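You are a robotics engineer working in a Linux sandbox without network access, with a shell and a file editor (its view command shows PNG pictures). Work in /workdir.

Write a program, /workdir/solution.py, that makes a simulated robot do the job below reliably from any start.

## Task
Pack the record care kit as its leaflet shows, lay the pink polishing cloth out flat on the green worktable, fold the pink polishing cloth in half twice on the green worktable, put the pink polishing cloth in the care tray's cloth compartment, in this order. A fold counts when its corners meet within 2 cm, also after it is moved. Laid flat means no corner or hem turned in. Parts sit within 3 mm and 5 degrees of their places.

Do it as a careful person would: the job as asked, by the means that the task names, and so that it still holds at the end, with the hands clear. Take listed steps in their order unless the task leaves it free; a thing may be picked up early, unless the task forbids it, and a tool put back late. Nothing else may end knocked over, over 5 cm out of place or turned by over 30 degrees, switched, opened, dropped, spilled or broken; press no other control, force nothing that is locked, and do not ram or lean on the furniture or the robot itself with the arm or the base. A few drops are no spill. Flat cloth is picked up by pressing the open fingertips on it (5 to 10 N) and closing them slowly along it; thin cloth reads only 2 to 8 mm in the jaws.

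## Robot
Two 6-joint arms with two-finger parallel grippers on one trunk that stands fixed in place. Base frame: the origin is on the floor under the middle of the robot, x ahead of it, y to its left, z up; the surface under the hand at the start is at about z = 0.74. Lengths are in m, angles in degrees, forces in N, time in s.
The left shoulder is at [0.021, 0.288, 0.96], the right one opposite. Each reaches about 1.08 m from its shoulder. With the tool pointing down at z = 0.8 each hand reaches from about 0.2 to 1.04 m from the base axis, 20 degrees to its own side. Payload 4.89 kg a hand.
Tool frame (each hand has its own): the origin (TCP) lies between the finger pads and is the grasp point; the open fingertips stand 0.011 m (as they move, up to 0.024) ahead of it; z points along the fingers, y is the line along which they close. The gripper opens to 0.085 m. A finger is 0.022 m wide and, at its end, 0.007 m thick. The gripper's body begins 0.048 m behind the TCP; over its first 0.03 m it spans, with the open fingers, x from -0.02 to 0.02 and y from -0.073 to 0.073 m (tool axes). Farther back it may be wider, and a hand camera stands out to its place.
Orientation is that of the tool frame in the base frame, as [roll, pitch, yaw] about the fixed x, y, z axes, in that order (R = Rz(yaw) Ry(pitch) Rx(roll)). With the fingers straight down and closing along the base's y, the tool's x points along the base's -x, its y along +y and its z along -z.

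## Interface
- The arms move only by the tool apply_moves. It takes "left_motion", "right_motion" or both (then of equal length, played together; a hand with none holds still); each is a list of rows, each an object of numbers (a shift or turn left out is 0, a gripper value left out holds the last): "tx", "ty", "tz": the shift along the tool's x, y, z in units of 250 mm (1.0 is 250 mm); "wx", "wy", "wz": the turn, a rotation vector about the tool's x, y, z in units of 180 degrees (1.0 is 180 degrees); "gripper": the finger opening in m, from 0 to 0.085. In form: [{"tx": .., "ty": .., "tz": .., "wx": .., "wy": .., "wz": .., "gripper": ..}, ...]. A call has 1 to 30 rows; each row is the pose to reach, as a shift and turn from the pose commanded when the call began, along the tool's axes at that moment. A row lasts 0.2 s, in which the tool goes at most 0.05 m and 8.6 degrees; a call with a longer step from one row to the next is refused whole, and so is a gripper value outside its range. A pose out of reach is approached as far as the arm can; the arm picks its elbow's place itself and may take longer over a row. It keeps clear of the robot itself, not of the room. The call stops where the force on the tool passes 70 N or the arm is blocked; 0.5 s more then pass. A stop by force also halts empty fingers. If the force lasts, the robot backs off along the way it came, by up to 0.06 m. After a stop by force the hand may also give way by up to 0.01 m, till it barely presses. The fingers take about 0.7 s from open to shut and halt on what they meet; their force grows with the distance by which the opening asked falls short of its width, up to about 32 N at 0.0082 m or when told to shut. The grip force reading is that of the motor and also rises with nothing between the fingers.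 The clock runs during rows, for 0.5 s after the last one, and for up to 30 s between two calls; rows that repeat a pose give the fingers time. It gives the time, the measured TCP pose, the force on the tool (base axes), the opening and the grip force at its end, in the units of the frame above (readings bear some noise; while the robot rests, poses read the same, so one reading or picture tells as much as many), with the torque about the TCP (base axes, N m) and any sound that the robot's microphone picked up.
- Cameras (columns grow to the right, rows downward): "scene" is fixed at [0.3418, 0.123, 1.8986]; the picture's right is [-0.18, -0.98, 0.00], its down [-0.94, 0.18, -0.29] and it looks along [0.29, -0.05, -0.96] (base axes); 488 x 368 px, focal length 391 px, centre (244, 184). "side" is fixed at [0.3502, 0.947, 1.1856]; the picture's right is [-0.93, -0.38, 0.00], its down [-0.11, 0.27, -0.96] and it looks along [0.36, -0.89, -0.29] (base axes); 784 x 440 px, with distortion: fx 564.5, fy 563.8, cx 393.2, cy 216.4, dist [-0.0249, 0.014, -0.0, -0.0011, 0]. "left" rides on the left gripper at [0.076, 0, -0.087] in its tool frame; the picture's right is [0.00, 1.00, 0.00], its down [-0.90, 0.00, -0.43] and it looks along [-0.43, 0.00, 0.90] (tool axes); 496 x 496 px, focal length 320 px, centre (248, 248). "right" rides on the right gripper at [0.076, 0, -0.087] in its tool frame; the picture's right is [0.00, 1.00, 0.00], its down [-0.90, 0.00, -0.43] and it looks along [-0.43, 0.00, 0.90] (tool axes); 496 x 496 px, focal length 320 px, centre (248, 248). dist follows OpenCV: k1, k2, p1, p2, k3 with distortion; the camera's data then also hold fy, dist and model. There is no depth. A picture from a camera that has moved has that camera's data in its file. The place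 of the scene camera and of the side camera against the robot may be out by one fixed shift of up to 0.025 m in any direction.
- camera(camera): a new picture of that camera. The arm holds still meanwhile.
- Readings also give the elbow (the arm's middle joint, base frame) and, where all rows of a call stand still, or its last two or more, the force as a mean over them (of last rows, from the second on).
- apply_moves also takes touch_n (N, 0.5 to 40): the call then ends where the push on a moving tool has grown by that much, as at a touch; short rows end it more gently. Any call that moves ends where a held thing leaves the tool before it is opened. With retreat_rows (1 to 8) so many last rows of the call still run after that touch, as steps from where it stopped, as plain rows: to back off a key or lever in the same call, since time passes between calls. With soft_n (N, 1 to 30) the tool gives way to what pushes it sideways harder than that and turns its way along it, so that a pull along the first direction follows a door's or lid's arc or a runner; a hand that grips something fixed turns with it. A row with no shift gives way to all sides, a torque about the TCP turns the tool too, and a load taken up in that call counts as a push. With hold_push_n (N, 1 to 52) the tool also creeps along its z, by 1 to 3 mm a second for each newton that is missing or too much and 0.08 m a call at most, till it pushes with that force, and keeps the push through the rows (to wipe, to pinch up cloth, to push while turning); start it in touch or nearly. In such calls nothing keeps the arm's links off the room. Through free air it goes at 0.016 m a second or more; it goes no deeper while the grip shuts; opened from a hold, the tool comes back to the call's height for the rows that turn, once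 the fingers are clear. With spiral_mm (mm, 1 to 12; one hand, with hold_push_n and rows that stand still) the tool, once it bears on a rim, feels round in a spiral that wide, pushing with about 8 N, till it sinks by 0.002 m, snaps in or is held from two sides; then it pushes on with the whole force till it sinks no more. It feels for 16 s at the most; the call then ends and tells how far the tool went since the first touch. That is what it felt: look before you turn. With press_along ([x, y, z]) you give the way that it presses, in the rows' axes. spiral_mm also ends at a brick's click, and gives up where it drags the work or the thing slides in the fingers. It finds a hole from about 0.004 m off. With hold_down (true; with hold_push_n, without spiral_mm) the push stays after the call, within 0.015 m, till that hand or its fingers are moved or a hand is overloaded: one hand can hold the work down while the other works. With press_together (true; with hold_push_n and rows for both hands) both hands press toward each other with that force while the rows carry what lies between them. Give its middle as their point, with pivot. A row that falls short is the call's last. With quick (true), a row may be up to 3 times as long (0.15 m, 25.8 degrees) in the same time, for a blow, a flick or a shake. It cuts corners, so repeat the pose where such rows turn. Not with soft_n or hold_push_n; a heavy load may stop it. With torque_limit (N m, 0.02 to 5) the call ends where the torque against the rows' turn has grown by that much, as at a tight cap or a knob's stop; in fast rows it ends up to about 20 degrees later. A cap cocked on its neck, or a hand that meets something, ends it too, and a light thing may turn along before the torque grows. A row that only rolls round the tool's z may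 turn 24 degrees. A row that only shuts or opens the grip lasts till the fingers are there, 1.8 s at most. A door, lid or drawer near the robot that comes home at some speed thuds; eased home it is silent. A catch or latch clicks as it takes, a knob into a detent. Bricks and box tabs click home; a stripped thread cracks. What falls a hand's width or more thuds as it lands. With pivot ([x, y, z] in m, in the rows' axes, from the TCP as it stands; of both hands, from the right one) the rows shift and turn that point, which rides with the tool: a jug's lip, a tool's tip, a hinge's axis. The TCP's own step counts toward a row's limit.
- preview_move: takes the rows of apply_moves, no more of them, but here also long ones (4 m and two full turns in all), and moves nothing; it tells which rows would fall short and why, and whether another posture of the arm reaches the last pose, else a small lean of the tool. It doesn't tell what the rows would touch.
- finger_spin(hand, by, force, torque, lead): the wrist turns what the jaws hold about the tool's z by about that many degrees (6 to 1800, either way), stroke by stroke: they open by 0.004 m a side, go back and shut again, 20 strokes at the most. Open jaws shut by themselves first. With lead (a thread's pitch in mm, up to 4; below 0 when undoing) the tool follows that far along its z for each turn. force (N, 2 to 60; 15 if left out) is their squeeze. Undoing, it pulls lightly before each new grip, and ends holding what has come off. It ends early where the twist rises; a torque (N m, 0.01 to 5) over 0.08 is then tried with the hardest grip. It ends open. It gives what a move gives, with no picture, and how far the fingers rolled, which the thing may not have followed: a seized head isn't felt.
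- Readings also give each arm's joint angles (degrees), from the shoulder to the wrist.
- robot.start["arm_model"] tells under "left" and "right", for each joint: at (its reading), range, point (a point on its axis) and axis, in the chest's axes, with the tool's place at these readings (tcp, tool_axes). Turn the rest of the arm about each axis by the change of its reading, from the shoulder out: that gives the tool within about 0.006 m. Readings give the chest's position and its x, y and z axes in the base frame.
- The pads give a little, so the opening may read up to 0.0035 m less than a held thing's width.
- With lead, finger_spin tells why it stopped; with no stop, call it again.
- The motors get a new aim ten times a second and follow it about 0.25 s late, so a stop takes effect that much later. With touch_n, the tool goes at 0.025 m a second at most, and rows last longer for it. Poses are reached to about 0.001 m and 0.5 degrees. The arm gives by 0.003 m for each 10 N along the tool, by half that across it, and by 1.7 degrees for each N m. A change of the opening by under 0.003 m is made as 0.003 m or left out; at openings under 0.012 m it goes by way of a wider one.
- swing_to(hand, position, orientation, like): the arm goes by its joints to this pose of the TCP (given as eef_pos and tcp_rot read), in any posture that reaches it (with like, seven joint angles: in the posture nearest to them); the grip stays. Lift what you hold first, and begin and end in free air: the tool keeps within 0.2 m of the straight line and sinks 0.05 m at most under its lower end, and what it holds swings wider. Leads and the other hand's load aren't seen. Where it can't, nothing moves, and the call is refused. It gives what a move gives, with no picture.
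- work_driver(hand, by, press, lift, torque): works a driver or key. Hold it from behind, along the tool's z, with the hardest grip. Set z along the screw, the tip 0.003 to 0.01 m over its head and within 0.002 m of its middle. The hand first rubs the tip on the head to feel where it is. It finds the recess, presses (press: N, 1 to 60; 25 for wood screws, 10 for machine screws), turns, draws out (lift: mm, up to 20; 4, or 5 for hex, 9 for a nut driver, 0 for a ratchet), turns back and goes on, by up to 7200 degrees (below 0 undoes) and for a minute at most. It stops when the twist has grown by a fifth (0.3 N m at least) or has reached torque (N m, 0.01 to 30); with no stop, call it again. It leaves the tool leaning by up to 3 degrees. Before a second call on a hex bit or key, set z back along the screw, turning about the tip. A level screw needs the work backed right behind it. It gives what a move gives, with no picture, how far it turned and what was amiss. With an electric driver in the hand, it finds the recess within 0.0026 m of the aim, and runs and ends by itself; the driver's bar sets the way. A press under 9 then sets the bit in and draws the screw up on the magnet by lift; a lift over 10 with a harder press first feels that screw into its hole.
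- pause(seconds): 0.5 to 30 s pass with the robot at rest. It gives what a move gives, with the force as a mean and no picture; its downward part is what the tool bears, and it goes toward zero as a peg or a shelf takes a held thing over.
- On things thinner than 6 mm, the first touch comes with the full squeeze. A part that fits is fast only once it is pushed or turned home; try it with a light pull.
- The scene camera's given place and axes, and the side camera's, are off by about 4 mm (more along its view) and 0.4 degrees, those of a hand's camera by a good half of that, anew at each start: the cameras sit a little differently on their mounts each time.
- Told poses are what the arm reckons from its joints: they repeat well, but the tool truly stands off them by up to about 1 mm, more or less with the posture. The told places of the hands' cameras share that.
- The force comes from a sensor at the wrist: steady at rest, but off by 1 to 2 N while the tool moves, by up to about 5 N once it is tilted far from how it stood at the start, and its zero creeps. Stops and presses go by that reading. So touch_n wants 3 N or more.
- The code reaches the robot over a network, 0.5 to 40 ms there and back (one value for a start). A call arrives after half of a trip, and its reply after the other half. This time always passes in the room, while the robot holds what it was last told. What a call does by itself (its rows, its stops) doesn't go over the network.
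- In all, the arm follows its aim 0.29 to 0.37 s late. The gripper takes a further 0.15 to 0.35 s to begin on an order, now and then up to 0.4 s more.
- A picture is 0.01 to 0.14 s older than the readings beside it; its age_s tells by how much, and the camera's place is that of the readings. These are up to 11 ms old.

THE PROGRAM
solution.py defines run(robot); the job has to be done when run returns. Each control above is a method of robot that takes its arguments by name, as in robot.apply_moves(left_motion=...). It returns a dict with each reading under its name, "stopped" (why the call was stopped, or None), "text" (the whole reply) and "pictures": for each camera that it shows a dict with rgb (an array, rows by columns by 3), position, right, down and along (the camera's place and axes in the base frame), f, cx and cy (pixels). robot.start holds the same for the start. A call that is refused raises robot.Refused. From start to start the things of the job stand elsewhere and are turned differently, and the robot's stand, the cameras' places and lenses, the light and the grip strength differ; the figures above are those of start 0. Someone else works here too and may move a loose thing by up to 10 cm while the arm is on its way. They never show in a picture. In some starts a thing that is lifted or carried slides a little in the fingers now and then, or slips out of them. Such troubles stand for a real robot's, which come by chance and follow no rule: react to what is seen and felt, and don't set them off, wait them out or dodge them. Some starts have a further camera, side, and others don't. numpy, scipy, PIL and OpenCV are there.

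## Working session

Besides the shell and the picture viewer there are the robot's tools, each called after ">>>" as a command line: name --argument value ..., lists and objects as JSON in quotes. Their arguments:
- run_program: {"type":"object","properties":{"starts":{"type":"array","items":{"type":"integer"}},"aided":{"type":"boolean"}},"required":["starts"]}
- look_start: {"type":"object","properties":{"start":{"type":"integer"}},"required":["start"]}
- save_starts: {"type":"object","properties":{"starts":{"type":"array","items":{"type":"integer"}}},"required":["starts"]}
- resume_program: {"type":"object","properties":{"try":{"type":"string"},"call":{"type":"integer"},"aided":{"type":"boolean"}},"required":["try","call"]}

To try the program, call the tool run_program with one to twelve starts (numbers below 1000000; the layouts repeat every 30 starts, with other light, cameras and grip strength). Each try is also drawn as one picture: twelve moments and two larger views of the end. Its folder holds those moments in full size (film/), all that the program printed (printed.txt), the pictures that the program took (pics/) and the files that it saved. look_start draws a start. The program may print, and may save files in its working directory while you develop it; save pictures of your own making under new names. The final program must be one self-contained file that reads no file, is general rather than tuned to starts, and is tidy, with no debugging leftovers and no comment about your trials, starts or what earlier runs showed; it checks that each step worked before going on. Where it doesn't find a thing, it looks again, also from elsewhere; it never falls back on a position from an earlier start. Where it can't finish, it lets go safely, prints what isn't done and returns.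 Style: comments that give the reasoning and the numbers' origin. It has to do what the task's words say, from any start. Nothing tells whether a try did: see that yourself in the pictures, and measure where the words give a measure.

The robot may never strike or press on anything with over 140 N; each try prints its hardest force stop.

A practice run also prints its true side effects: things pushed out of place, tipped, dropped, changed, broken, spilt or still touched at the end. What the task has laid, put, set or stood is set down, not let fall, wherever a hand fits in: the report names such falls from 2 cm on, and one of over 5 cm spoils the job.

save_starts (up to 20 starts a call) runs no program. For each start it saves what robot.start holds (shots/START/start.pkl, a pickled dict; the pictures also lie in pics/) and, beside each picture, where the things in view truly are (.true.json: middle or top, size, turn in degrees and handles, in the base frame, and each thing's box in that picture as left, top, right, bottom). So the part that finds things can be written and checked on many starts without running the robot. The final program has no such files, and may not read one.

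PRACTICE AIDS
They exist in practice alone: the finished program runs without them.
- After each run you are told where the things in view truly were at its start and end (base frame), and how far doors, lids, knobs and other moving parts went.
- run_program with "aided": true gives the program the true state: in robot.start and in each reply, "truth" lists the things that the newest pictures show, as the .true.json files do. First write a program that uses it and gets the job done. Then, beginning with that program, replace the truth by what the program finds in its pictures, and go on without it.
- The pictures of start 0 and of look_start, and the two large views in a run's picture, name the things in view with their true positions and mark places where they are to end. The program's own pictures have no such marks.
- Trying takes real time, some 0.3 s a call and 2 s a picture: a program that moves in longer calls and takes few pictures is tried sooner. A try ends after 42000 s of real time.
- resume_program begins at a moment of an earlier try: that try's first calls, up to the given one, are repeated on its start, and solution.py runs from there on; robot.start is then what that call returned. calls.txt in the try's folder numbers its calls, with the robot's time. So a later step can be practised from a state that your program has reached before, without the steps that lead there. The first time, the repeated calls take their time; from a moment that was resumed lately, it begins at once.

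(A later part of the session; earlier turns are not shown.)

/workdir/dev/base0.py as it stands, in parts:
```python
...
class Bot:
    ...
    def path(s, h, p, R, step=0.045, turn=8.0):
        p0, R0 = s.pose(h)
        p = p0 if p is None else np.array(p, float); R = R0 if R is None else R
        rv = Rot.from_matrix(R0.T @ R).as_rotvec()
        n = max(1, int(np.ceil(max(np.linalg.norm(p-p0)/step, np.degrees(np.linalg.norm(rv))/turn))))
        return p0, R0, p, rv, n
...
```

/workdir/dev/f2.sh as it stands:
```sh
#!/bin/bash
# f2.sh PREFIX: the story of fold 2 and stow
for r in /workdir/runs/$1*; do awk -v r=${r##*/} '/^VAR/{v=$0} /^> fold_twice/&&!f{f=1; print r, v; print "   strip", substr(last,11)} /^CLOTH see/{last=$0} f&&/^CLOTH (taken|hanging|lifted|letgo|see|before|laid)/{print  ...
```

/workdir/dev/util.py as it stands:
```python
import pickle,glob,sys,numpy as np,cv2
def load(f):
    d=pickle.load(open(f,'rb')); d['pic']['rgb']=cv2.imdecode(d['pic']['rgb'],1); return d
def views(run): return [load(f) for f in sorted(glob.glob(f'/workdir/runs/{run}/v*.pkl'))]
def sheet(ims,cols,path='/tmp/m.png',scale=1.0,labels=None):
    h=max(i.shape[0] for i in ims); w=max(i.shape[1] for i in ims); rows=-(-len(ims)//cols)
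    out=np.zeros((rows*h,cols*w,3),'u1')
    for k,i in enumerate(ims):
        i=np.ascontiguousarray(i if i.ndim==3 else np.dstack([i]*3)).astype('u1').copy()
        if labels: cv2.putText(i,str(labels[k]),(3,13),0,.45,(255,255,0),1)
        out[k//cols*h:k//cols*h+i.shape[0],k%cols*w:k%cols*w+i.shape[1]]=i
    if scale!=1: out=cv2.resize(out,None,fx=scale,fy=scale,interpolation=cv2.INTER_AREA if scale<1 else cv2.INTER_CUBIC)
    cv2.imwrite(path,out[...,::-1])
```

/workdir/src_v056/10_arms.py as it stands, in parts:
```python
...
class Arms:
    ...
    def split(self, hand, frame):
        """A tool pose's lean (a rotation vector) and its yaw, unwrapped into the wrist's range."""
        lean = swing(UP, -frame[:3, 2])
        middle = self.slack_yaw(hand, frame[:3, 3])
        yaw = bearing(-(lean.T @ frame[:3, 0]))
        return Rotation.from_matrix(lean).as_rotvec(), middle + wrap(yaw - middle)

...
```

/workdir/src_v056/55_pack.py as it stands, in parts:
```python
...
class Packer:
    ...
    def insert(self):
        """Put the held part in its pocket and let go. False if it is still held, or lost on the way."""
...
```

```bash
cd /workdir; dev/f2.sh 057; cat dev/cq.py
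```

```text
057_start182 VAR {'yaw': 45, 'lean': 35, 'back': 0.03, 'inside': 0.018, 'height': 0.025, 'arc': 0.075}
   strip 719,304,25 712,294,19 472,239,1 475,239,3 top 25 d 14 247 4 253 x 257 244
    taken 719,293,30 711,278,25 482,249,1 486,248,3 top 34 d 18 232 5 239 x 243 228
      PINCH l 718,291 g71 -> 1.6;
      GAPS corner [756. 181.] [753. 197.]
    taken 716,304,26 708,288,28 492,228,1 497,228,3 top 49 d 18 226 5 233 x 238 221
      PINCH r 738,206 g76 -> 10.4;
    laid 525,244,94 529,225,93 491,227,1 497,227,3 top 107 d 19 100 6 97 x 100 96
      GAPS [537. 237.  75.] [559. 150.  75.] 1.6 9.6
    laid 491,233,42 498,215,43 491,227,1 496,230,3 top 56 d 19 44 6 39 x 41 43
      GAPS [506. 227.  25.] [528. 140.  24.] 1.6 3.1
    letgo 444,210,40 473,198,16 491,228,1 496,230,2 top 46 d 40 38 5 67 x 64 42
    before 417,183,14 473,198,14 491,227,1 496,230,2 top 35 d 58 37 6 93 x 87 41
    see 417,183,14 473,198,14 491,227,1 496,230,2 top 35 d 58 37 6 93 x 87 41
      OUT sides [128. 186. 122. 127.] span [136. 185.] area 0.302  Tru
057_start187 VAR {'yaw': 45, 'lean': 0, 'back': 0.034, 'inside': 0.018, 'height': 0.025, 'arc': 0.075}
   strip 664,356,2 661,353,1 414,289,1 416,290,3 top 14 d 4 255 3 257 x 259 253
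    taken 661,353,19 660,350,16 425,297,1 428,300,2 top 27 d 4 241 4 240 x 243 238
      PINCH l 655,342 g71 -> 4.0;
      GAPS corner [695. 232.] [695. 232.]
    taken 659,357,13 659,353,11 426,298,1 429,300,2 top 42 d 4 240 4 237 x 241 236
      PINCH r 677,242 g76 -> 1.5;
    laid 479,306,82 480,302,80 435,297,2 438,299,3 top 113 d 5 90 4 89 x 92 88
      GAPS [481. 291.  75.] [506. 199.  75.] 4.0 1.5
    laid 447,296,32 449,292,30 435,297,2 438,299,3 top 64 d 5 32 4 31 x 32 30
      GAPS [452. 281.  25.] [476. 192.  25.] 4.0 1.5
    letgo 436,295,42 457,293,30 436,299,2 439,301,3 top 60 d 24 36 4 40 x 40 33
    before 356,257,-17 381,278,5 436,300,1 439,301,2 top 30 d 39 59 3 96 x 93 62
    see 357,258,-17 381,278,5 436,300,1 439,301,2 top 26 d 38 59 3 95 x 91 62
      OUT sides [128. 172. 109. 158.] span [141. 179.] area 0.328  Tru
057_start211 VAR {'yaw': 0, 'lean': 35, 'back': 0.04, 'inside': 0.015, 'height': 0.025, 'arc': 0.075}
   strip 687,262,2 686,257,1 437,194,2 437,195,3 top 14 d 5 257 1 259 x 259 257
    taken 684,259,9 675,258,1 448,203,2 450,205,3 top 29 d 12 234 3 240 x 243 231
      PINCH l 678,248 g71 -> 3.2;
      GAPS corner [719. 139.] [719. 139.]
    taken 684,258,4 674,256,0 448,202,2 451,205,2 top 37 d 11 232 4 239 x 243 229
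      PINCH r 702,150 g76 -> 0.0;
    taken 684,258,4 674,256,0 448,202,2 451,205,3 top 37 d 11 232 4 239 x 243 229
      PINCH r 699,153 g84 -> 2.4;
    laid 514,211,77 522,198,73 448,202,3 450,205,4 top 85 d 16 102 4 97 x 100 100
      GAPS [509. 200.  75.] [533. 104.  75.] 3.2 1.9
    laid 484,204,28 493,190,27 448,202,1 450,205,2 top 34 d 17 53 4 43 x 45 52
      GAPS [479. 192.  25.] [505.  96.  25.] 3.2 1.9
    letgo 457,205,23 505,182,32 448,202,1 450,205,2 top 43 d 54 68 4 22 x 24 67
    before 430,200,34 505,183,30 448,202,1 450,205,2 top 42 d 77 67 4 38 x 38 66
    see 410,192,27 507,183,29 448,202,1 450,205,2 top 42 d 97 68 4 49 x 47 67
      OUT sides [128. 152. 136.  94.] span [145. 151.] area 0.244  Tru
057_start212 GIVEUP dev time
057_start217 VAR {'yaw': 45, 'lean': 0, 'back': 0.034, 'inside': 0.018, 'height': 0.025, 'arc': 0.075}
   strip 670,353,2 666,349,1 420,287,1 421,287,3 top 12 d 6 254 2 258 x 259 253
    taken 667,344,20 659,332,22 428,295,1 433,299,2 top 32 d 15 235 6 239 x 245 229
      PINCH l 663,337 g70 -> 2.5;
      GAPS corner [702. 227.] [702. 227.]
    taken 666,348,15 658,338,21 429,293,1 434,297,2 top 47 d 14 234 6 238 x 244 229
      PINCH r 684,237 g76 -> 1.5;
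    laid 485,298,84 485,284,90 430,294,1 435,297,2 top 119 d 15 105 6 96 x 100 102
      GAPS [487. 286.  75.] [507. 195.  75.] 2.5 1.5
    laid 453,289,34 457,276,41 430,294,1 435,297,2 top 69 d 15 52 6 38 x 41 49
      GAPS [457. 277.  25.] [477. 188.  24.] 2.5 1.5
    letgo 366,268,6 430,292,6 430,294,1 435,298,2 top 31 d 68 5 6 75 x 69 9
    before 366,268,6 430,292,6 430,294,1 435,298,2 top 31 d 68 5 6 75 x 69 9
    see 366,268,6 430,292,6 430,294,1 435,298,2 top 31 d 68 5 6 75 x 69 9
      OUT sides [129. 174. 110. 147.] span [134. 174.] area 0.301  Tru
057_start241 VAR {'yaw': 0, 'lean': 35, 'back': 0.04, 'inside': 0.015, 'height': 0.025, 'arc': 0.075}
   strip 435,196,5 682,260,3 686,259,2 437,194,3 top 10 d 255 4 257 3 x 259 254
    taken 444,202,5 683,249,29 683,256,1 444,200,3 top 34 d 245 29 245 3 x 245 245
      PINCH l 676,246 g70 -> 10.4;
      GAPS corner [717. 139.] [718. 162.]
    taken 457,184,5 681,259,26 689,258,1 457,182,3 top 40 d 237 26 244 3 x 244 238
      PINCH r 700,173 g76 -> 3.6;
    letgo 457,184,5 548,189,50 607,145,47 457,182,4 top 111 d 102 74 160 2 x 161 102
    before 457,184,5 532,188,19 606,182,10 457,182,4 top 56 d 76 75 149 2 x 149 77
    see 457,184,5 531,188,19 606,182,10 457,182,4 top 56 d 75 76 149 2 x 149 76
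      OUT sides [127. 127. 128. 115.] span [135. 139.] area 0.247  Tru
    > stow 
      PINCH r 477,177 g76 -> 4.0;
    hanging 752,-154,216 754,-133,37 751,-130,28 756,-155,218 top 227 d 180 10 192 5 x 190 182
    letgo 618,-12,29 816,-46,1 749,-142,21 618,-22,25 top 50 d 203 119 178 11 x 185 201
    see 615,-12,24 817,-46,1 749,-141,21 621,-20,22 top 50 d 206 119 176 10 x 186 199
      OUT sides [201.  87. 226. 118.] span [152. 233.] area 0.368  Tru
    < put_away  -> False
057_start291 GIVEUP dev time
057_start321 GIVEUP dev time
057_start613 VAR {'yaw': 90, 'lean': 30, 'back': 0.018, 'inside': 0.018, 'height': 0.02, 'arc': 0.075}
   strip 689,212,4 676,206,2 435,143,1 440,146,2 top 12 d 14 249 6 258 x 263 244
    taken 686,207,19 682,200,10 438,147,1 449,156,1 top 37 d 12 250 14 243 x 256 237
      PINCH l 681,199 g71 -> 2.3;
      GAPS corner [717.  89.] [715. 107.]
    taken 685,211,14 681,201,9 441,143,1 452,154,1 top 43 d 12 247 16 240 x 254 234
      PINCH r 697,117 g76 -> 9.4;
    laid 481,152,76 563,102,38 442,144,1 453,154,2 top 103 d 103 133 15 79 x 85 127
      GAPS [490. 141.  71.] [515.  55.  71.] 2.0 8.6
    laid 444,137,24 529,107,17 442,144,1 452,154,1 top 57 d 90 96 14 30 x 24 92
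      GAPS [457. 131.  20.] [483.  45.  19.] 2.0 3.5
    letgo 449,127,20 519,108,24 437,143,1 447,154,2 top 61 d 73 92 15 33 x 28 88
    before 421,136,15 511,97,21 437,143,1 447,153,2 top 50 d 98 89 14 34 x 22 87
    see 423,136,24 511,97,21 437,143,1 447,153,2 top 49 d 96 89 14 37 x 28 87
      OUT sides [126. 133. 116. 113.] span [139. 146.] area 0.242  Tru
057_start643 VAR {'yaw': 90, 'lean': 30, 'back': 0.018, 'inside': 0.018, 'height': 0.02, 'arc': 0.075}
   strip 690,213,4 677,206,2 435,146,1 440,149,2 top 11 d 15 249 6 258 x 264 244
    taken 685,204,9 683,198,10 439,150,1 449,159,1 top 29 d 6 249 13 240 x 252 237
      PINCH l 682,197 g70 -> 2.3;
      GAPS corner [718.  89.] [714. 103.]
    taken 685,203,5 682,199,7 447,134,1 456,145,1 top 42 d 5 244 14 236 x 248 232
      PINCH r 696,114 g76 -> 4.4;
    laid 488,147,68 531,125,37 451,136,1 461,146,1 top 108 d 57 88 14 72 x 77 81
      GAPS [491. 142.  71.] [514.  56.  71.] 2.3 4.8
    laid 454,134,16 516,117,9 452,137,1 461,147,2 top 60 d 65 68 13 20 x 15 63
      GAPS [458. 132.  20.] [482.  46.  20.] 2.3 4.8
    letgo 454,126,13 518,120,15 451,136,1 459,146,2 top 58 d 64 70 13 23 x 16 66
    before 457,131,6 516,98,14 451,136,1 459,146,2 top 45 d 68 76 13 16 x 9 75
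    see 457,131,7 511,87,14 451,136,1 459,146,2 top 47 d 70 79 13 16 x 10 80
      OUT sides [128. 133. 104. 108.] span [134. 140.] area 0.237  Tru
057_start673 VAR {'yaw': 45, 'lean': 30, 'back': 0.027, 'inside': 0.018, 'height': 0.02, 'arc': 0.075}
   strip 690,212,3 676,206,2 435,144,1 441,148,2 top 14 d 15 249 7 257 x 264 242
    taken 685,205,8 681,198,7 438,149,1 449,158,1 top 27 d 8 248 14 241 x 253 235
      PINCH l 680,197 g70 -> 2.4;
      GAPS corner [716.  88.] [712. 104.]
    taken 685,205,4 692,202,1 446,133,1 456,145,1 top 39 d 8 255 16 237 x 250 243
      PINCH r 695,115 g76 -> 9.6;
    laid 497,152,69 582,82,4 447,134,1 457,145,1 top 93 d 128 145 15 79 x 86 140
      GAPS [497. 143.  71.] [522.  57.  70.] 2.4 9.6
    laid 464,142,17 577,82,13 447,134,1 457,145,2 top 46 d 128 141 15 17 x 25 136
      GAPS [466. 134.  20.] [492.  47.  19.] 2.4 9.6
    letgo 463,141,5 572,81,15 447,134,1 456,145,2 top 42 d 125 136 14 9 x 18 133
    before 478,141,15 568,80,18 446,134,1 456,146,1 top 40 d 109 134 16 27 x 36 131
    see 478,141,14 568,80,18 446,134,1 456,146,1 top 40 d 109 134 16 26 x 35 131
      OUT sides [129. 116. 119.  93.] span [134. 136.] area 0.223  Tru
057_start703 VAR {'yaw': 90, 'lean': 30, 'back': 0.018, 'inside': 0.018, 'height': 0.02, 'arc': 0.075}
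   strip 692,213,3 687,211,1 440,147,1 442,150,5 top 13 d 6 255 5 258 x 261 253
    taken 693,211,23 690,206,8 452,157,1 456,162,4 top 37 d 16 243 7 243 x 248 238
      PINCH l 684,196 g70 -> 2.7;
      GAPS corner [722.  87.] [722.  87.]
    taken 692,215,14 690,204,4 455,157,1 459,162,4 top 43 d 15 240 7 239 x 244 235
      PINCH r 704,99 g76 -> 2.0;
    laid 481,159,77 489,144,62 457,158,1 461,163,4 top 107 d 23 70 7 76 x 80 67
      GAPS [496. 144.  71.] [517.  52.  71.] 2.7 2.0
    laid 445,143,23 457,132,11 457,158,1 461,163,4 top 60 d 20 28 7 32 x 29 32
      GAPS [464. 135.  20.] [485.  45.  20.] 3.2 2.0
    letgo 445,133,15 451,136,19 455,156,1 458,160,5 top 65 d 8 27 6 32 x 29 29
    before 429,144,19 436,142,13 455,156,1 458,161,5 top 46 d 9 26 7 36 x 34 30
    see 429,144,19 436,142,13 455,156,1 458,161,5 top 46 d 9 26 7 36 x 34 30
      OUT sides [127. 108. 118. 122.] span [130. 135.] area 0.231  Tru
"""cq.py cols RUN#k ... : chosen 'see' results, straightened and with stretched contrast"""
import sys; from cs import *
ims=[];lab=[]
for a in sys.argv[2:]:
    run,ks=a.split('#'); S=sees(run)
    for k in ks.split(','):
        e=S[int(k)]; im=top(e,float(__import__("os").environ.get("SIZE",.32)),float(__import__("os").environ.get("CELL",.00105)))[0]; ims.append((255*np.clip((im/255.-.1)*1.35,0,1)).astype('u1')); lab.append(f"{run[9:]}#{k} {e['open']}")
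sheet(ims,int(sys.argv[1]),labels=lab)
```

```bash
cd /workdir/dev; cat zz.py; sed -n '/^> fold_twice/,/^< fold_twice/p' ../runs/057_start217/log.txt | grep -E "pic|CLOTH|apply" | cut -c1-200; ls ../runs/057_start217/pics | tail -12
```

```text
import sys; from util import *; from zs import crop; from scipy import ndimage
# zz.py cols h scale RUN:n,..  tight zoom on the pink
cols,h,sc=int(sys.argv[1]),int(sys.argv[2]),float(sys.argv[3]); ims=[];lab=[]
for a in sys.argv[4:]:
    run,ns=a.split(':')
    for n in ns.split(','):
        d=load(f'/workdir/runs/{run}/v{int(n):03d}.pkl'); im=d['pic']['rgb']; H,W=im.shape[:2]
        r,g,b=np.moveaxis(im.astype(float)+10,-1,0); m=ndimage.binary_opening((r>1.35*g)&(b>g)&(r>1.15*b),iterations=2); lb,k=ndimage.label(m)
        y,x=map(int,ndimage.center_of_mass(lb==np.bincount(lb.ravel())[1:].argmax()+1)) if k else (H//2,W//2)
        y=np.clip(y,h,H-h); x=np.clip(x,h,W-h); ims.append(cv2.resize((255*(im[y-h:y+h,x-h:x+h]/255.)**0.8).astype('u1'),None,fx=sc,fy=sc,interpolation=cv2.INTER_CUBIC)); lab.append(f'{run[4:]} v{n}')
sheet(ims,cols,labels=lab)
 [127] apply 9 {'quick': True} real 7/1330 t 204.5  ('r', [0.4508, -0.3002, 1.0194], [179.6, -0.1, -179.9], [0.0, 0.5, 0.3], 0.0853)
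 [128] apply 8 {'quick': True} real 8/1338 t 206.7  ('l', [0.6616, 0.3367, 0.8562], [-179.8, -0.2, 59.7], [0.3, -0.8, -0.1], 0.0705)
 [129] apply 4  real 4/1342 t 208.2  ('l', [0.6619, 0.3368, 0.7861], [-180.0, -0.1, 59.7], [0.3, -0.6, 0.2], 0.0705)
 [130] apply 4  real 7/1349 t 209.7  ('l', [0.6617, 0.3369, 0.7587], [-180.0, -0.1, 59.7], [0.1, -0.7, 0.5], 0.0705)
 [131] apply 9 {'hold_push_n': 7.0} real 14/1363 t 211.4 stopped in row 4 (left hand): the held thing left the tool; the commanded pose is now the measured one ('l', [0.6625, 0.3365, 0.7593], [-180.0,
 [132] apply 8 {'hold_push_n': 7.0} real 48/1411 t 215.7  ('l', [0.6634, 0.3364, 0.7642], [179.9, 0.0, 59.7], [-0.4, -0.1, 7.7], 0.0025)
 [133] apply 2  real 14/1425 t 216.7  ('l', [0.6623, 0.3369, 0.7713], [180.0, 0.0, 59.6], [0.5, -0.9, -0.7], 0.0025)
 [134] pic v029 left fold_twice:
CLOTH taken 667,344,20 659,332,22 428,295,1 433,299,2 open 0.48 top 32 d 15 235 6 239 x 245 229
 [135] apply 4  real 20/1447 t 218.2  ('l', [0.6601, 0.3478, 0.7679], [159.6, 19.3, 56.0], [0.0, -0.5, 0.4], 0.0025)
 [136] apply 9 {'quick': True} real 34/1481 t 221.6  ('r', [0.6891, 0.2176, 0.8445], [-180.0, -0.1, -30.5], [0.0, -0.4, -0.4], 0.076)
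 [137] pic v030 right fold_twice:
 [138] apply 4  real 12/1494 t 223.2  ('r', [0.6834, 0.2371, 0.7842], [-180.0, -0.1, -30.5], [-0.4, -0.3, -0.3], 0.076)
 [139] apply 4  real 12/1506 t 224.6  ('r', [0.6841, 0.2374, 0.7567], [-179.9, 0.3, -30.1], [-0.1, 0.1, 0.2], 0.076)
 [140] apply 9 {'hold_push_n': 7.0} real 49/1555 t 229.7  ('r', [0.6839, 0.2369, 0.7644], [-179.9, 0.0, -30.4], [-1.5, -1.2, 8.1], 0.0015)
 [141] apply 2  real 9/1565 t 230.8  ('r', [0.6837, 0.2371, 0.7704], [180.0, 0.1, -30.3], [-0.1, 0.0, -0.6], 0.0015)
 [142] pic v031 left fold_twice:
CLOTH taken 666,348,15 658,338,21 429,293,1 434,297,2 open 0.45 top 47 d 14 234 6 238 x 244 229
 [143] apply 15  real 45/1611 t 234.5  ('l', [0.4847, 0.2934, 0.8373], [176.2, 18.9, 92.7], [0.6, 0.1, 0.5], 0.0025) ('r', [0.5092, 0.1873, 0.8366], [-176.5, 18.5, -63.4], [-0.8, 0.3, 0.3], 0.0015)
 [144] pic v032 left fold_twice:
 [145] pic v033 side fold_twice:
CLOTH laid 485,298,84 485,284,90 430,294,1 435,297,2 open 0.22 top 119 d 15 105 6 96 x 100 102
 [146] apply 6  real 33/1647 t 237.3  ('l', [0.4545, 0.2848, 0.7876], [179.9, 18.9, 104.7], [0.2, 0.0, 0.7], 0.0025) ('r', [0.4786, 0.1806, 0.7863], [-179.9, 19.3, -75.3], [-1.2, 0.2, 0.6], 0.0015)
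 [147] pic v034 left fold_twice:
 [148] pic v035 side fold_twice:
CLOTH laid 453,289,34 457,276,41 430,294,1 435,297,2 open 0.21 top 69 d 15 52 6 38 x 41 49
 [149] apply 1  real 17/1667 t 239.6  ('l', [0.4545, 0.2849, 0.7877], [179.9, 18.9, 104.6], [0.4, -0.1, 0.0], 0.0455) ('r', [0.4785, 0.1806, 0.7863], [-179.9, 19.3, -75.2], [-1.5, 0.5, 0.7], 0.0455)
 [150] pic v036 scene fold_twice:
CLOTH letgo 366,268,6 430,292,6 430,294,1 435,298,2 open 0.31 top 31 d 68 5 6 75 x 69 9
 [151] apply 1  real 8/1677 t 240.5  ('l', [0.4545, 0.2849, 0.7877], [179.9, 18.9, 104.6], [0.5, -0.1, 0.0], 0.0455) ('r', [0.4785, 0.1806, 0.7863], [-179.9, 19.3, -75.2], [-1.3, 0.4, 1.0], 0.0455)
 [152] apply 3  real 6/1683 t 241.7  ('l', [0.4506, 0.3009, 0.8356], [179.8, 18.9, 104.6], [0.0, -0.4, 0.3], 0.0455) ('r', [0.4828, 0.1641, 0.8339], [-179.9, 19.3, -75.2], [-1.1, 0.2, 0.2], 0.0455)
176_side.json
176_side.png
178_scene.json
178_scene.png
181_side.json
181_side.png
185_right.json
185_right.png
187_right.json
187_right.png
188_scene.json
188_scene.png
```

```bash
cd /workdir/dev; ls ../runs/057_start217/*.pkl | tail -12 | xargs -n1 basename | tr '\n' ' '; grep -E "pic v0(3[3-9]|4)" ../runs/057_start187/log.txt | head; python zz.py 4 75 2.6 057_start217:33,35,37,38 057_start217:29,31,32,34
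```

```text
v029.pkl v030.pkl v031.pkl v032.pkl v033.pkl v034.pkl v035.pkl v036.pkl v037.pkl v038.pkl v039.pkl v040.pkl  [130] pic v033 left fold_twice:
 [132] pic v034 left fold_twice:
 [133] pic v035 side fold_twice:
 [135] pic v036 left fold_twice:
 [136] pic v037 side fold_twice:
 [138] pic v038 scene fold_twice:
 [141] pic v039 side 
 [145] pic v040 right 
 [147] pic v041 right lay_flat:
 [148] pic v042 scene lay_flat:
```

View /tmp/m.png

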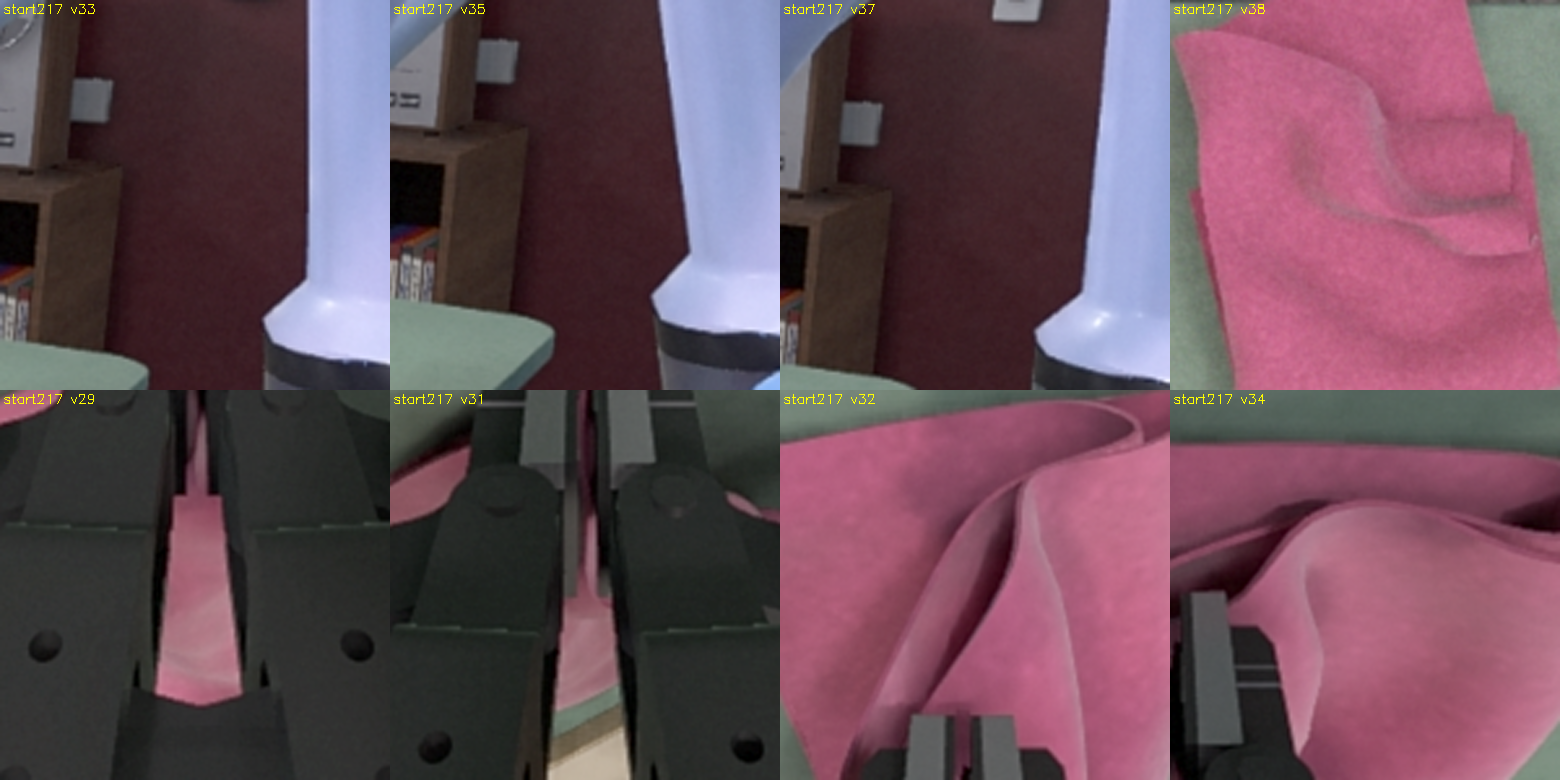

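```bash
cd /workdir/dev; cat > /tmp/s.py <<'E'
import sys; sys.path.insert(0,'/workdir/dev')
from util import *
ims=[];lab=[]
for a in sys.argv[2:]:
    run,ns=a.split(':')
    for n in ns.split(','):
        d=load(f'/workdir/runs/{run}/v{int(n):03d}.pkl'); p=d['pic']; im=p['rgb']; H,W=im.shape[:2]
        if W>700:
            P=np.array([float(x) for x in __import__('os').environ.get('AT','0.5,0.24,0.79').split(',')])-p['position']; z=P@p['along']; x=int(p['cx']+p['f']*(P@p['right'])/z); y=int(p['cy']+p['f']*(P@p['down'])/z)
            y=np.clip(y,90,H-90); x=np.clip(x,90,W-90); im=im[y-90:y+90,x-90:x+90]
        ims.append(cv2.resize((255*(im/255.)**0.8).astype('u1'),(390,390),interpolation=cv2.INTER_CUBIC)); lab.append(f'{run[4:]} v{n}')
sheet(ims,int(sys.argv[1]),labels=lab)
E
cp /tmp/s.py sv.py; python sv.py 4 057_start217:33,35,37,38 057_start187:35,37,39,40 057_start217:32,34 057_start187:34,36
```

```text
(no output)
```

View /tmp/m.png

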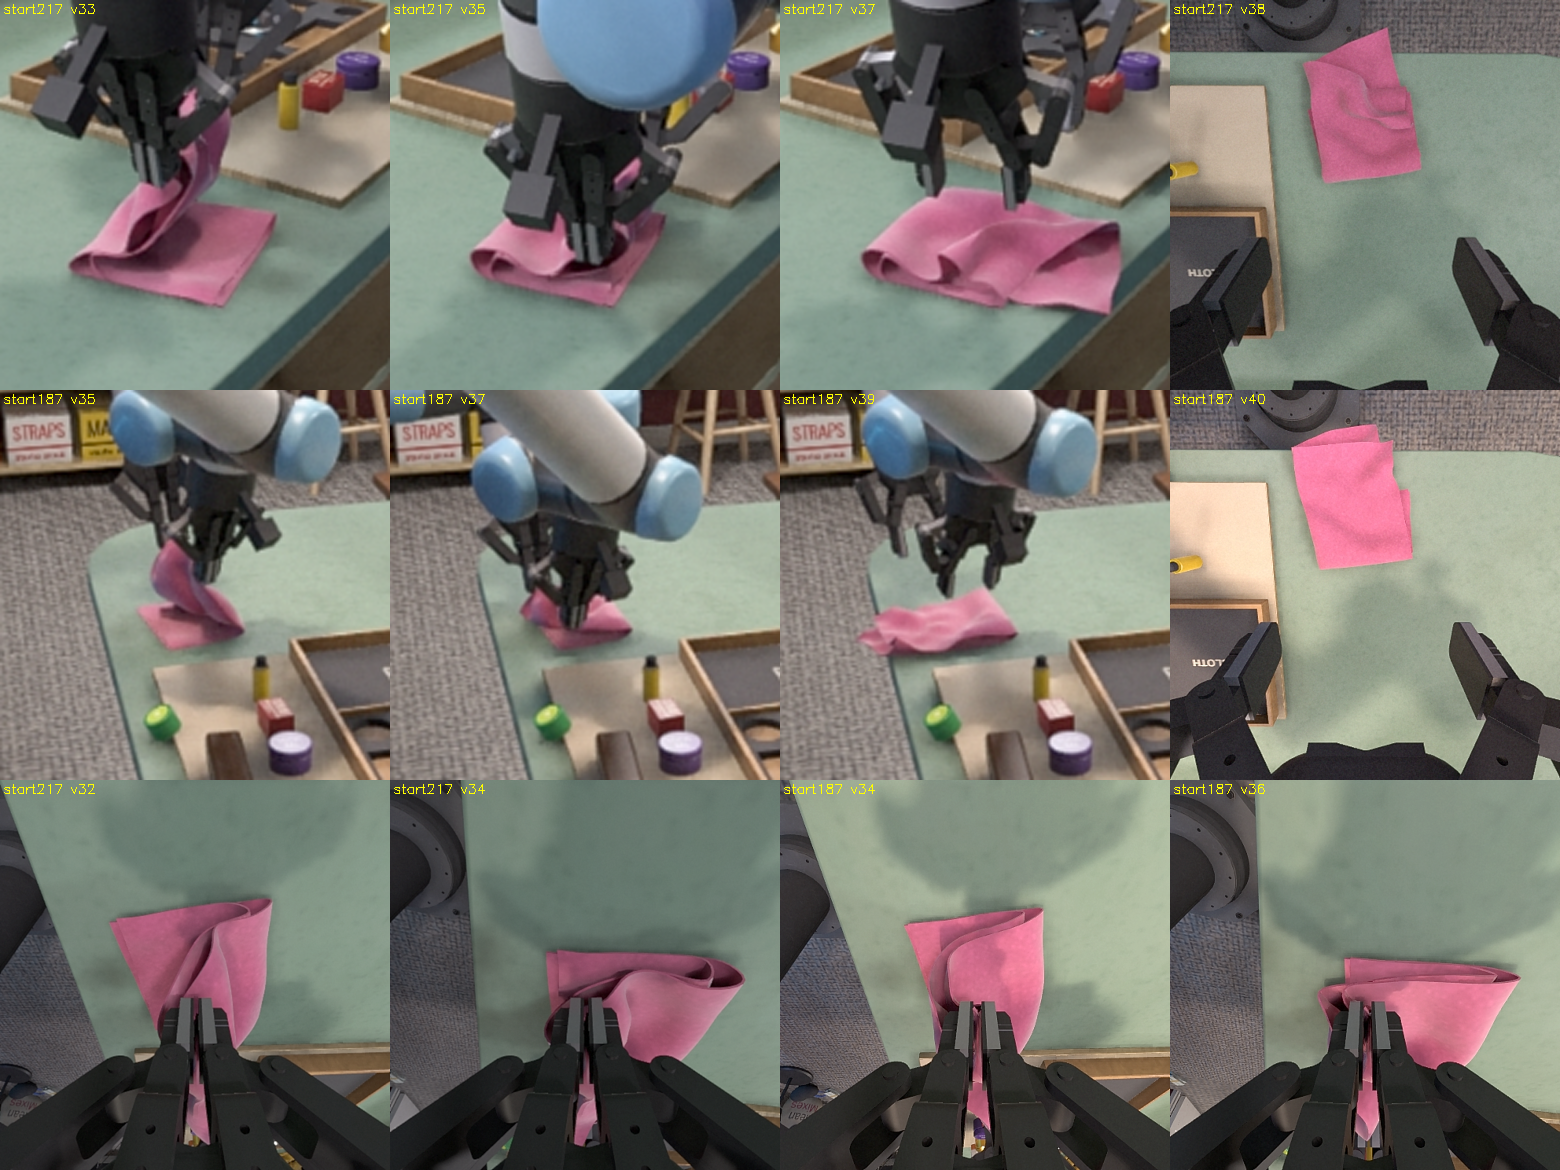

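```bash
cd /workdir; dev/f2.sh 055 | cut -c1-150 | grep -v -E "PINCH|taken|before"; sed -n '/def fold_twice/,/def plan_stowing/p' src_v055/66_fold.py
```

```text
055_start121 VAR  
   strip 431,183,8 678,249,2 680,249,1 431,183,1 top 8 d 256 2 258 7 x 258 256
    hanging 646,252,61 713,246,266 714,244,262 653,239,53 top 281 d 216 5 218 17 x 212 221
    hanging 597,254,1 475,181,82 477,179,80 612,247,4 top 93 d 164 3 169 17 x 162 171
    laid 596,256,1 614,229,14 615,227,10 611,251,4 top 39 d 35 5 25 16 x 36 24
    letgo 571,262,1 605,234,15 611,236,4 588,258,3 top 36 d 46 13 32 18 x 48 32
    letgo 572,262,1 605,247,3 611,241,6 588,260,4 top 30 d 36 9 30 16 x 45 21
    see 572,262,1 605,247,3 611,241,6 588,260,4 top 30 d 36 9 30 16 x 45 21
      OUT sides [117. 122. 130. 127.] span [138. 142.] area 0.257  Tru
    > stow 
    hanging 604,-151,213 601,-156,219 594,-163,211 598,-157,226 top 232 d 8 13 17 16 x 16 8
    laid 738,-17,32 735,-22,39 728,-28,30 732,-23,46 top 57 d 9 13 17 16 x 15 8
    letgo 734,-15,24 740,-23,30 734,-38,26 735,-21,35 top 56 d 12 17 19 13 x 23 7
    see 723,-8,16 747,-25,16 741,-40,16 719,-10,18 top 49 d 29 16 37 5 x 37 32
      OUT sides [106. 135. 114. 104.] span [134. 148.] area 0.232  Tru
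    < put_away  -> True
055_start141 VAR slow 
   strip 679,305,2 674,303,1 427,237,1 430,239,3 top 12 d 5 256 4 258 x 261 252
    hanging 714,292,264 698,282,250 656,295,52 645,308,65 top 278 d 23 203 21 211 x 220 194
    hanging 472,228,74 461,219,56 609,296,8 597,297,1 top 82 d 23 174 14 160 x 167 166
    laid 604,287,12 587,278,4 609,298,8 597,300,1 top 39 d 21 30 14 18 x 13 24
    letgo 587,289,4 585,278,4 588,309,1 579,307,0 top 33 d 11 31 9 20 x 20 30
    letgo 588,289,6 586,278,5 590,309,6 581,307,1 top 33 d 11 31 10 20 x 20 30
    see 588,289,6 586,278,5 590,309,6 581,307,1 top 33 d 11 31 10 20 x 20 30
      OUT sides [125. 131. 131. 127.] span [132. 134.] area 0.257  Tru
    > stow 
    hanging 593,-114,217 578,-129,229 600,-105,229 599,-106,202 top 241 d 24 33 27 18 x 17 41
    laid 727,20,37 714,4,47 734,29,49 733,28,21 top 64 d 23 32 28 19 x 17 40
    letgo 729,21,29 711,8,41 731,35,41 724,30,16 top 59 d 25 34 26 17 x 19 36
    see 736,27,16 711,9,28 721,42,21 703,28,16 top 50 d 33 35 23 33 x 22 24
      OUT sides [112. 101. 134. 135.] span [137. 146.] area 0.246  Tru
    < put_away  -> True
055_start144 VAR slow deep
   strip 679,206,3 675,203,1 429,137,1 430,139,2 top 13 d 5 255 2 258 x 259 253
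    hanging 717,195,257 710,191,246 675,179,42 625,183,79 top 275 d 14 207 62 201 x 220 188
    hanging 476,131,71 472,127,58 618,191,1 583,191,13 top 84 d 14 169 37 136 x 169 136
    laid 612,174,6 619,166,1 625,194,1 589,194,13 top 37 d 12 29 38 31 x 24 43
    letgo 611,169,4 617,159,9 613,200,1 580,196,13 top 33 d 13 42 35 42 x 31 52
    letgo 612,171,4 618,158,9 613,201,1 581,196,13 top 33 d 15 44 35 41 x 30 53
    see 612,171,4 618,158,9 613,201,1 581,196,13 top 33 d 15 44 35 41 x 30 53
      OUT sides [111. 138. 128. 126.] span [141. 142.] area 0.270  Tru
    > stow 
    hanging 539,-222,211 547,-240,219 557,-201,216 543,-207,189 top 225 d 21 40 31 27 x 28 45
    laid 673,-87,30 680,-111,29 691,-66,35 675,-66,20 top 53 d 25 47 22 23 x 28 46
    letgo 679,-90,26 683,-109,29 694,-65,24 677,-65,21 top 50 d 20 46 17 26 x 29 45
    see 684,-87,21 686,-103,29 698,-63,23 680,-57,22 top 46 d 18 42 19 30 x 28 47
      OUT sides [138. 146. 134. 111.] span [146. 154.] area 0.280  Tru
    < put_away  -> True
055_start171 VAR  
   strip 681,310,3 678,307,1 429,242,2 431,245,5 top 12 d 5 257 5 258 x 261 255
    hanging 716,301,258 741,268,207 685,281,28 651,334,71 top 279 d 66 188 76 201 x 233 176
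    hanging 479,239,75 511,221,37 643,289,5 576,331,1 top 89 d 53 152 79 153 x 185 133
    laid 649,290,6 610,229,2 640,291,4 567,327,1 top 34 d 73 69 81 90 x 9 107
    letgo 660,271,1 601,230,3 621,300,0 554,327,1 top 32 d 72 73 72 120 x 49 108
    letgo 661,272,1 600,229,3 625,296,4 553,327,1 top 33 d 75 72 78 121 x 43 109
    see 661,272,1 600,229,3 625,296,4 553,327,1 top 33 d 75 72 78 121 x 43 109
      OUT sides [176.  80. 144. 109.] span [154. 184.] area 0.294  Tru
055_start201 VAR slow 
   strip 679,300,2 678,297,1 431,232,1 442,233,3 top 16 d 3 255 11 246 x 257 245
    hanging 712,293,273 716,286,248 693,295,32 700,290,57 top 273 d 26 217 26 216 x 242 192
    hanging 468,226,84 479,221,60 637,275,1 607,266,12 top 84 d 27 177 33 162 x 195 144
    laid 616,268,22 602,254,3 635,276,1 604,262,2 top 37 d 27 40 34 24 x 29 8
    letgo 617,269,17 606,253,6 647,271,1 612,260,3 top 29 d 22 45 37 17 x 34 10
    letgo 620,271,12 605,254,5 644,274,1 611,261,3 top 27 d 24 44 36 16 x 27 9
    see 620,271,12 605,254,5 644,274,1 611,261,3 top 27 d 24 44 36 16 x 27 9
      OUT sides [116. 143. 125. 127.] span [131. 143.] area 0.263  Tru
    > stow 
    hanging 589,-115,231 574,-121,205 605,-102,217 571,-81,43 top 233 d 31 38 179 192 x 25 167
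    laid 723,19,47 707,13,21 738,33,33 541,-23,23 top 57 d 31 39 205 188 x 25 170
    letgo 719,32,33 699,20,23 738,33,16 541,-25,23 top 52 d 25 42 205 187 x 26 164
    see 721,37,35 700,28,21 732,39,20 541,-27,22 top 52 d 27 34 202 191 x 19 168
      OUT sides [ 90. 209. 137. 133.] span [162. 212.] area 0.312  Tru
    < put_away  -> False
055_start283 VAR slow deep
   strip 681,205,4 668,199,2 426,136,1 433,140,11 top 12 d 14 250 13 256 x 264 242
    hanging 707,186,284 713,191,262 681,202,43 658,227,76 top 284 d 23 222 47 218 x 243 197
    hanging 462,121,94 473,127,74 626,198,1 580,222,1 top 94 d 24 184 52 181 x 204 161
    laid 616,174,33 617,178,9 622,202,1 575,222,1 top 36 d 24 26 51 71 x 43 61
    letgo 607,179,26 623,170,4 604,205,1 562,222,1 top 32 d 29 40 45 67 x 36 80
    letgo 612,188,20 619,176,3 605,205,1 562,222,1 top 29 d 22 32 46 63 x 26 73
    see 612,188,20 619,176,3 605,205,1 562,222,1 top 29 d 22 32 46 63 x 26 73
      OUT sides [142. 101. 132. 126.] span [138. 161.] area 0.283  Tru
055_start313 VAR slow deep
   strip 678,206,2 674,201,1 431,138,5 432,140,7 top 11 d 6 251 3 255 x 256 250
    hanging 713,196,272 712,189,259 685,225,54 661,244,84 top 290 d 15 210 43 201 x 222 190
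    hanging 469,133,85 471,127,71 616,193,1 577,218,2 top 95 d 15 174 46 161 x 180 156
    laid 608,177,22 605,170,9 616,194,1 576,219,2 top 47 d 15 28 47 56 x 28 57
    letgo 602,180,8 605,168,4 616,189,1 578,217,2 top 39 d 13 24 47 45 x 18 56
    letgo 608,190,1 604,175,5 616,189,1 578,217,2 top 32 d 16 19 47 40 x 8 49
    see 608,190,1 604,175,5 616,189,1 578,217,2 top 32 d 16 19 47 40 x 8 49
      OUT sides [143. 110. 132. 120.] span [138. 149.] area 0.270  Tru
055_start343 VAR slow deep
   strip 682,200,2 676,198,1 428,134,1 432,136,4 top 12 d 6 256 5 258 x 262 252
    hanging 716,196,273 707,180,274 696,170,26 687,215,70 top 284 d 18 248 64 206 x 249 208
    hanging 472,133,84 464,116,82 641,181,6 588,201,4 top 91 d 19 203 57 156 x 192 169
    laid 638,175,21 626,161,23 649,185,1 592,202,4 top 45 d 19 40 60 56 x 25 57
    letgo 626,186,12 618,172,10 642,187,3 594,201,2 top 31 d 16 29 50 37 x 18 38
    letgo 628,186,11 616,176,5 642,187,2 594,201,3 top 27 d 17 28 50 38 x 17 33
    see 628,186,11 616,176,5 642,187,2 594,201,3 top 27 d 17 28 50 38 x 17 33
      OUT sides [112. 153. 132. 114.] span [142. 153.] area 0.268  Tru
055_start373 VAR slow 
   strip 672,204,4 669,199,2 426,135,1 492,126,10 top 27 d 6 251 67 196 x 256 192
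    hanging 711,216,275 710,208,254 689,213,49 671,223,71 top 292 d 22 206 30 208 x 227 188
    hanging 467,149,86 471,142,65 610,198,1 586,205,1 top 103 d 22 163 25 157 x 173 146
    laid 649,192,22 642,183,1 608,199,1 583,203,1 top 46 d 24 38 25 70 x 47 62
    letgo 632,200,1 636,195,1 607,199,1 583,203,1 top 30 d 6 29 24 49 x 25 54
    letgo 655,207,2 653,200,1 607,199,1 583,203,1 top 21 d 7 46 24 72 x 49 70
    see 655,207,2 653,200,1 607,199,1 583,203,1 top 21 d 7 46 24 72 x 49 70
      OUT sides [126. 155. 134. 146.] span [145. 156.] area 0.307  Tru
055_start403 VAR  deep
   strip 681,205,3 668,199,2 426,137,1 432,141,2 top 12 d 14 250 7 257 x 264 243
    hanging 715,195,258 713,193,257 731,171,19 695,207,66 top 277 d 3 240 69 193 x 241 192
    hanging 477,132,74 610,38,25 700,85,1 599,188,7 top 88 d 170 104 144 150 x 239 151
    laid 644,180,7 628,41,12 706,94,1 597,189,7 top 40 d 140 95 145 48 x 106 151
    letgo 648,177,1 619,35,11 700,88,1 597,187,4 top 41 d 145 97 143 52 x 103 154
    letgo 658,176,1 620,36,12 700,88,1 597,188,2 top 43 d 145 96 144 62 x 98 154
    see 658,176,1 620,36,12 700,88,1 597,188,2 top 43 d 145 96 144 62 x 98 154
      OUT sides [149. 150. 161. 108.] span [172. 178.] area 0.312  Tru
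055_start433 VAR  
   strip 678,205,9 672,199,4 431,138,1 430,138,3 top 12 d 10 249 2 257 x 256 250
    hanging 708,198,274 705,190,272 682,166,33 663,201,52 top 282 d 9 241 44 227 x 245 224
    hanging 468,133,88 466,125,85 647,175,1 600,199,15 top 91 d 9 206 55 165 x 203 168
    laid 646,181,23 642,173,21 647,180,1 597,200,14 top 38 d 9 22 55 53 x 22 53
    letgo 653,177,11 649,170,9 646,179,1 595,199,14 top 28 d 8 12 56 62 x 12 61
    letgo 654,177,5 649,171,5 646,179,1 596,199,14 top 29 d 8 9 55 63 x 9 61
    see 654,177,5 649,171,5 646,179,1 596,199,14 top 29 d 8 9 55 63 x 9 61
      OUT sides [142.  95. 133. 119.] span [143. 157.] area 0.270  Tru
055_start463 VAR  
   strip 681,201,15 675,203,1 428,139,1 432,141,5 top 15 d 15 255 6 256 x 261 251
    hanging 708,191,279 759,136,202 700,186,27 632,173,54 top 280 d 107 191 74 238 x 252 198
    hanging 466,129,94 527,72,22 665,151,2 576,155,3 top 94 d 110 160 89 145 x 220 98
    laid 646,179,29 606,101,4 669,152,8 575,155,4 top 38 d 91 81 94 79 x 41 62
    letgo 649,155,9 602,100,5 671,147,5 576,155,4 top 39 d 72 83 95 73 x 24 61
    letgo 651,156,9 602,100,5 671,147,5 576,155,4 top 38 d 75 83 95 75 x 22 61
    see 651,156,9 602,100,5 671,147,5 576,155,4 top 38 d 75 83 95 75 x 22 61
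      OUT sides [ 96. 137. 110. 119.] span [121. 140.] area 0.212  Tru
    def fold_twice(self, cloth):
        """Fold the strip's near half under its far half, so that the held end is never turned over."""
        along = cloth.axis(AHEAD)
        if self.take_end(cloth, along) and self.trail_strip(along):
            self.lay_over(along)
        self.let_go(*HANDS)

    def plan_stowing(self, tip, out):
```

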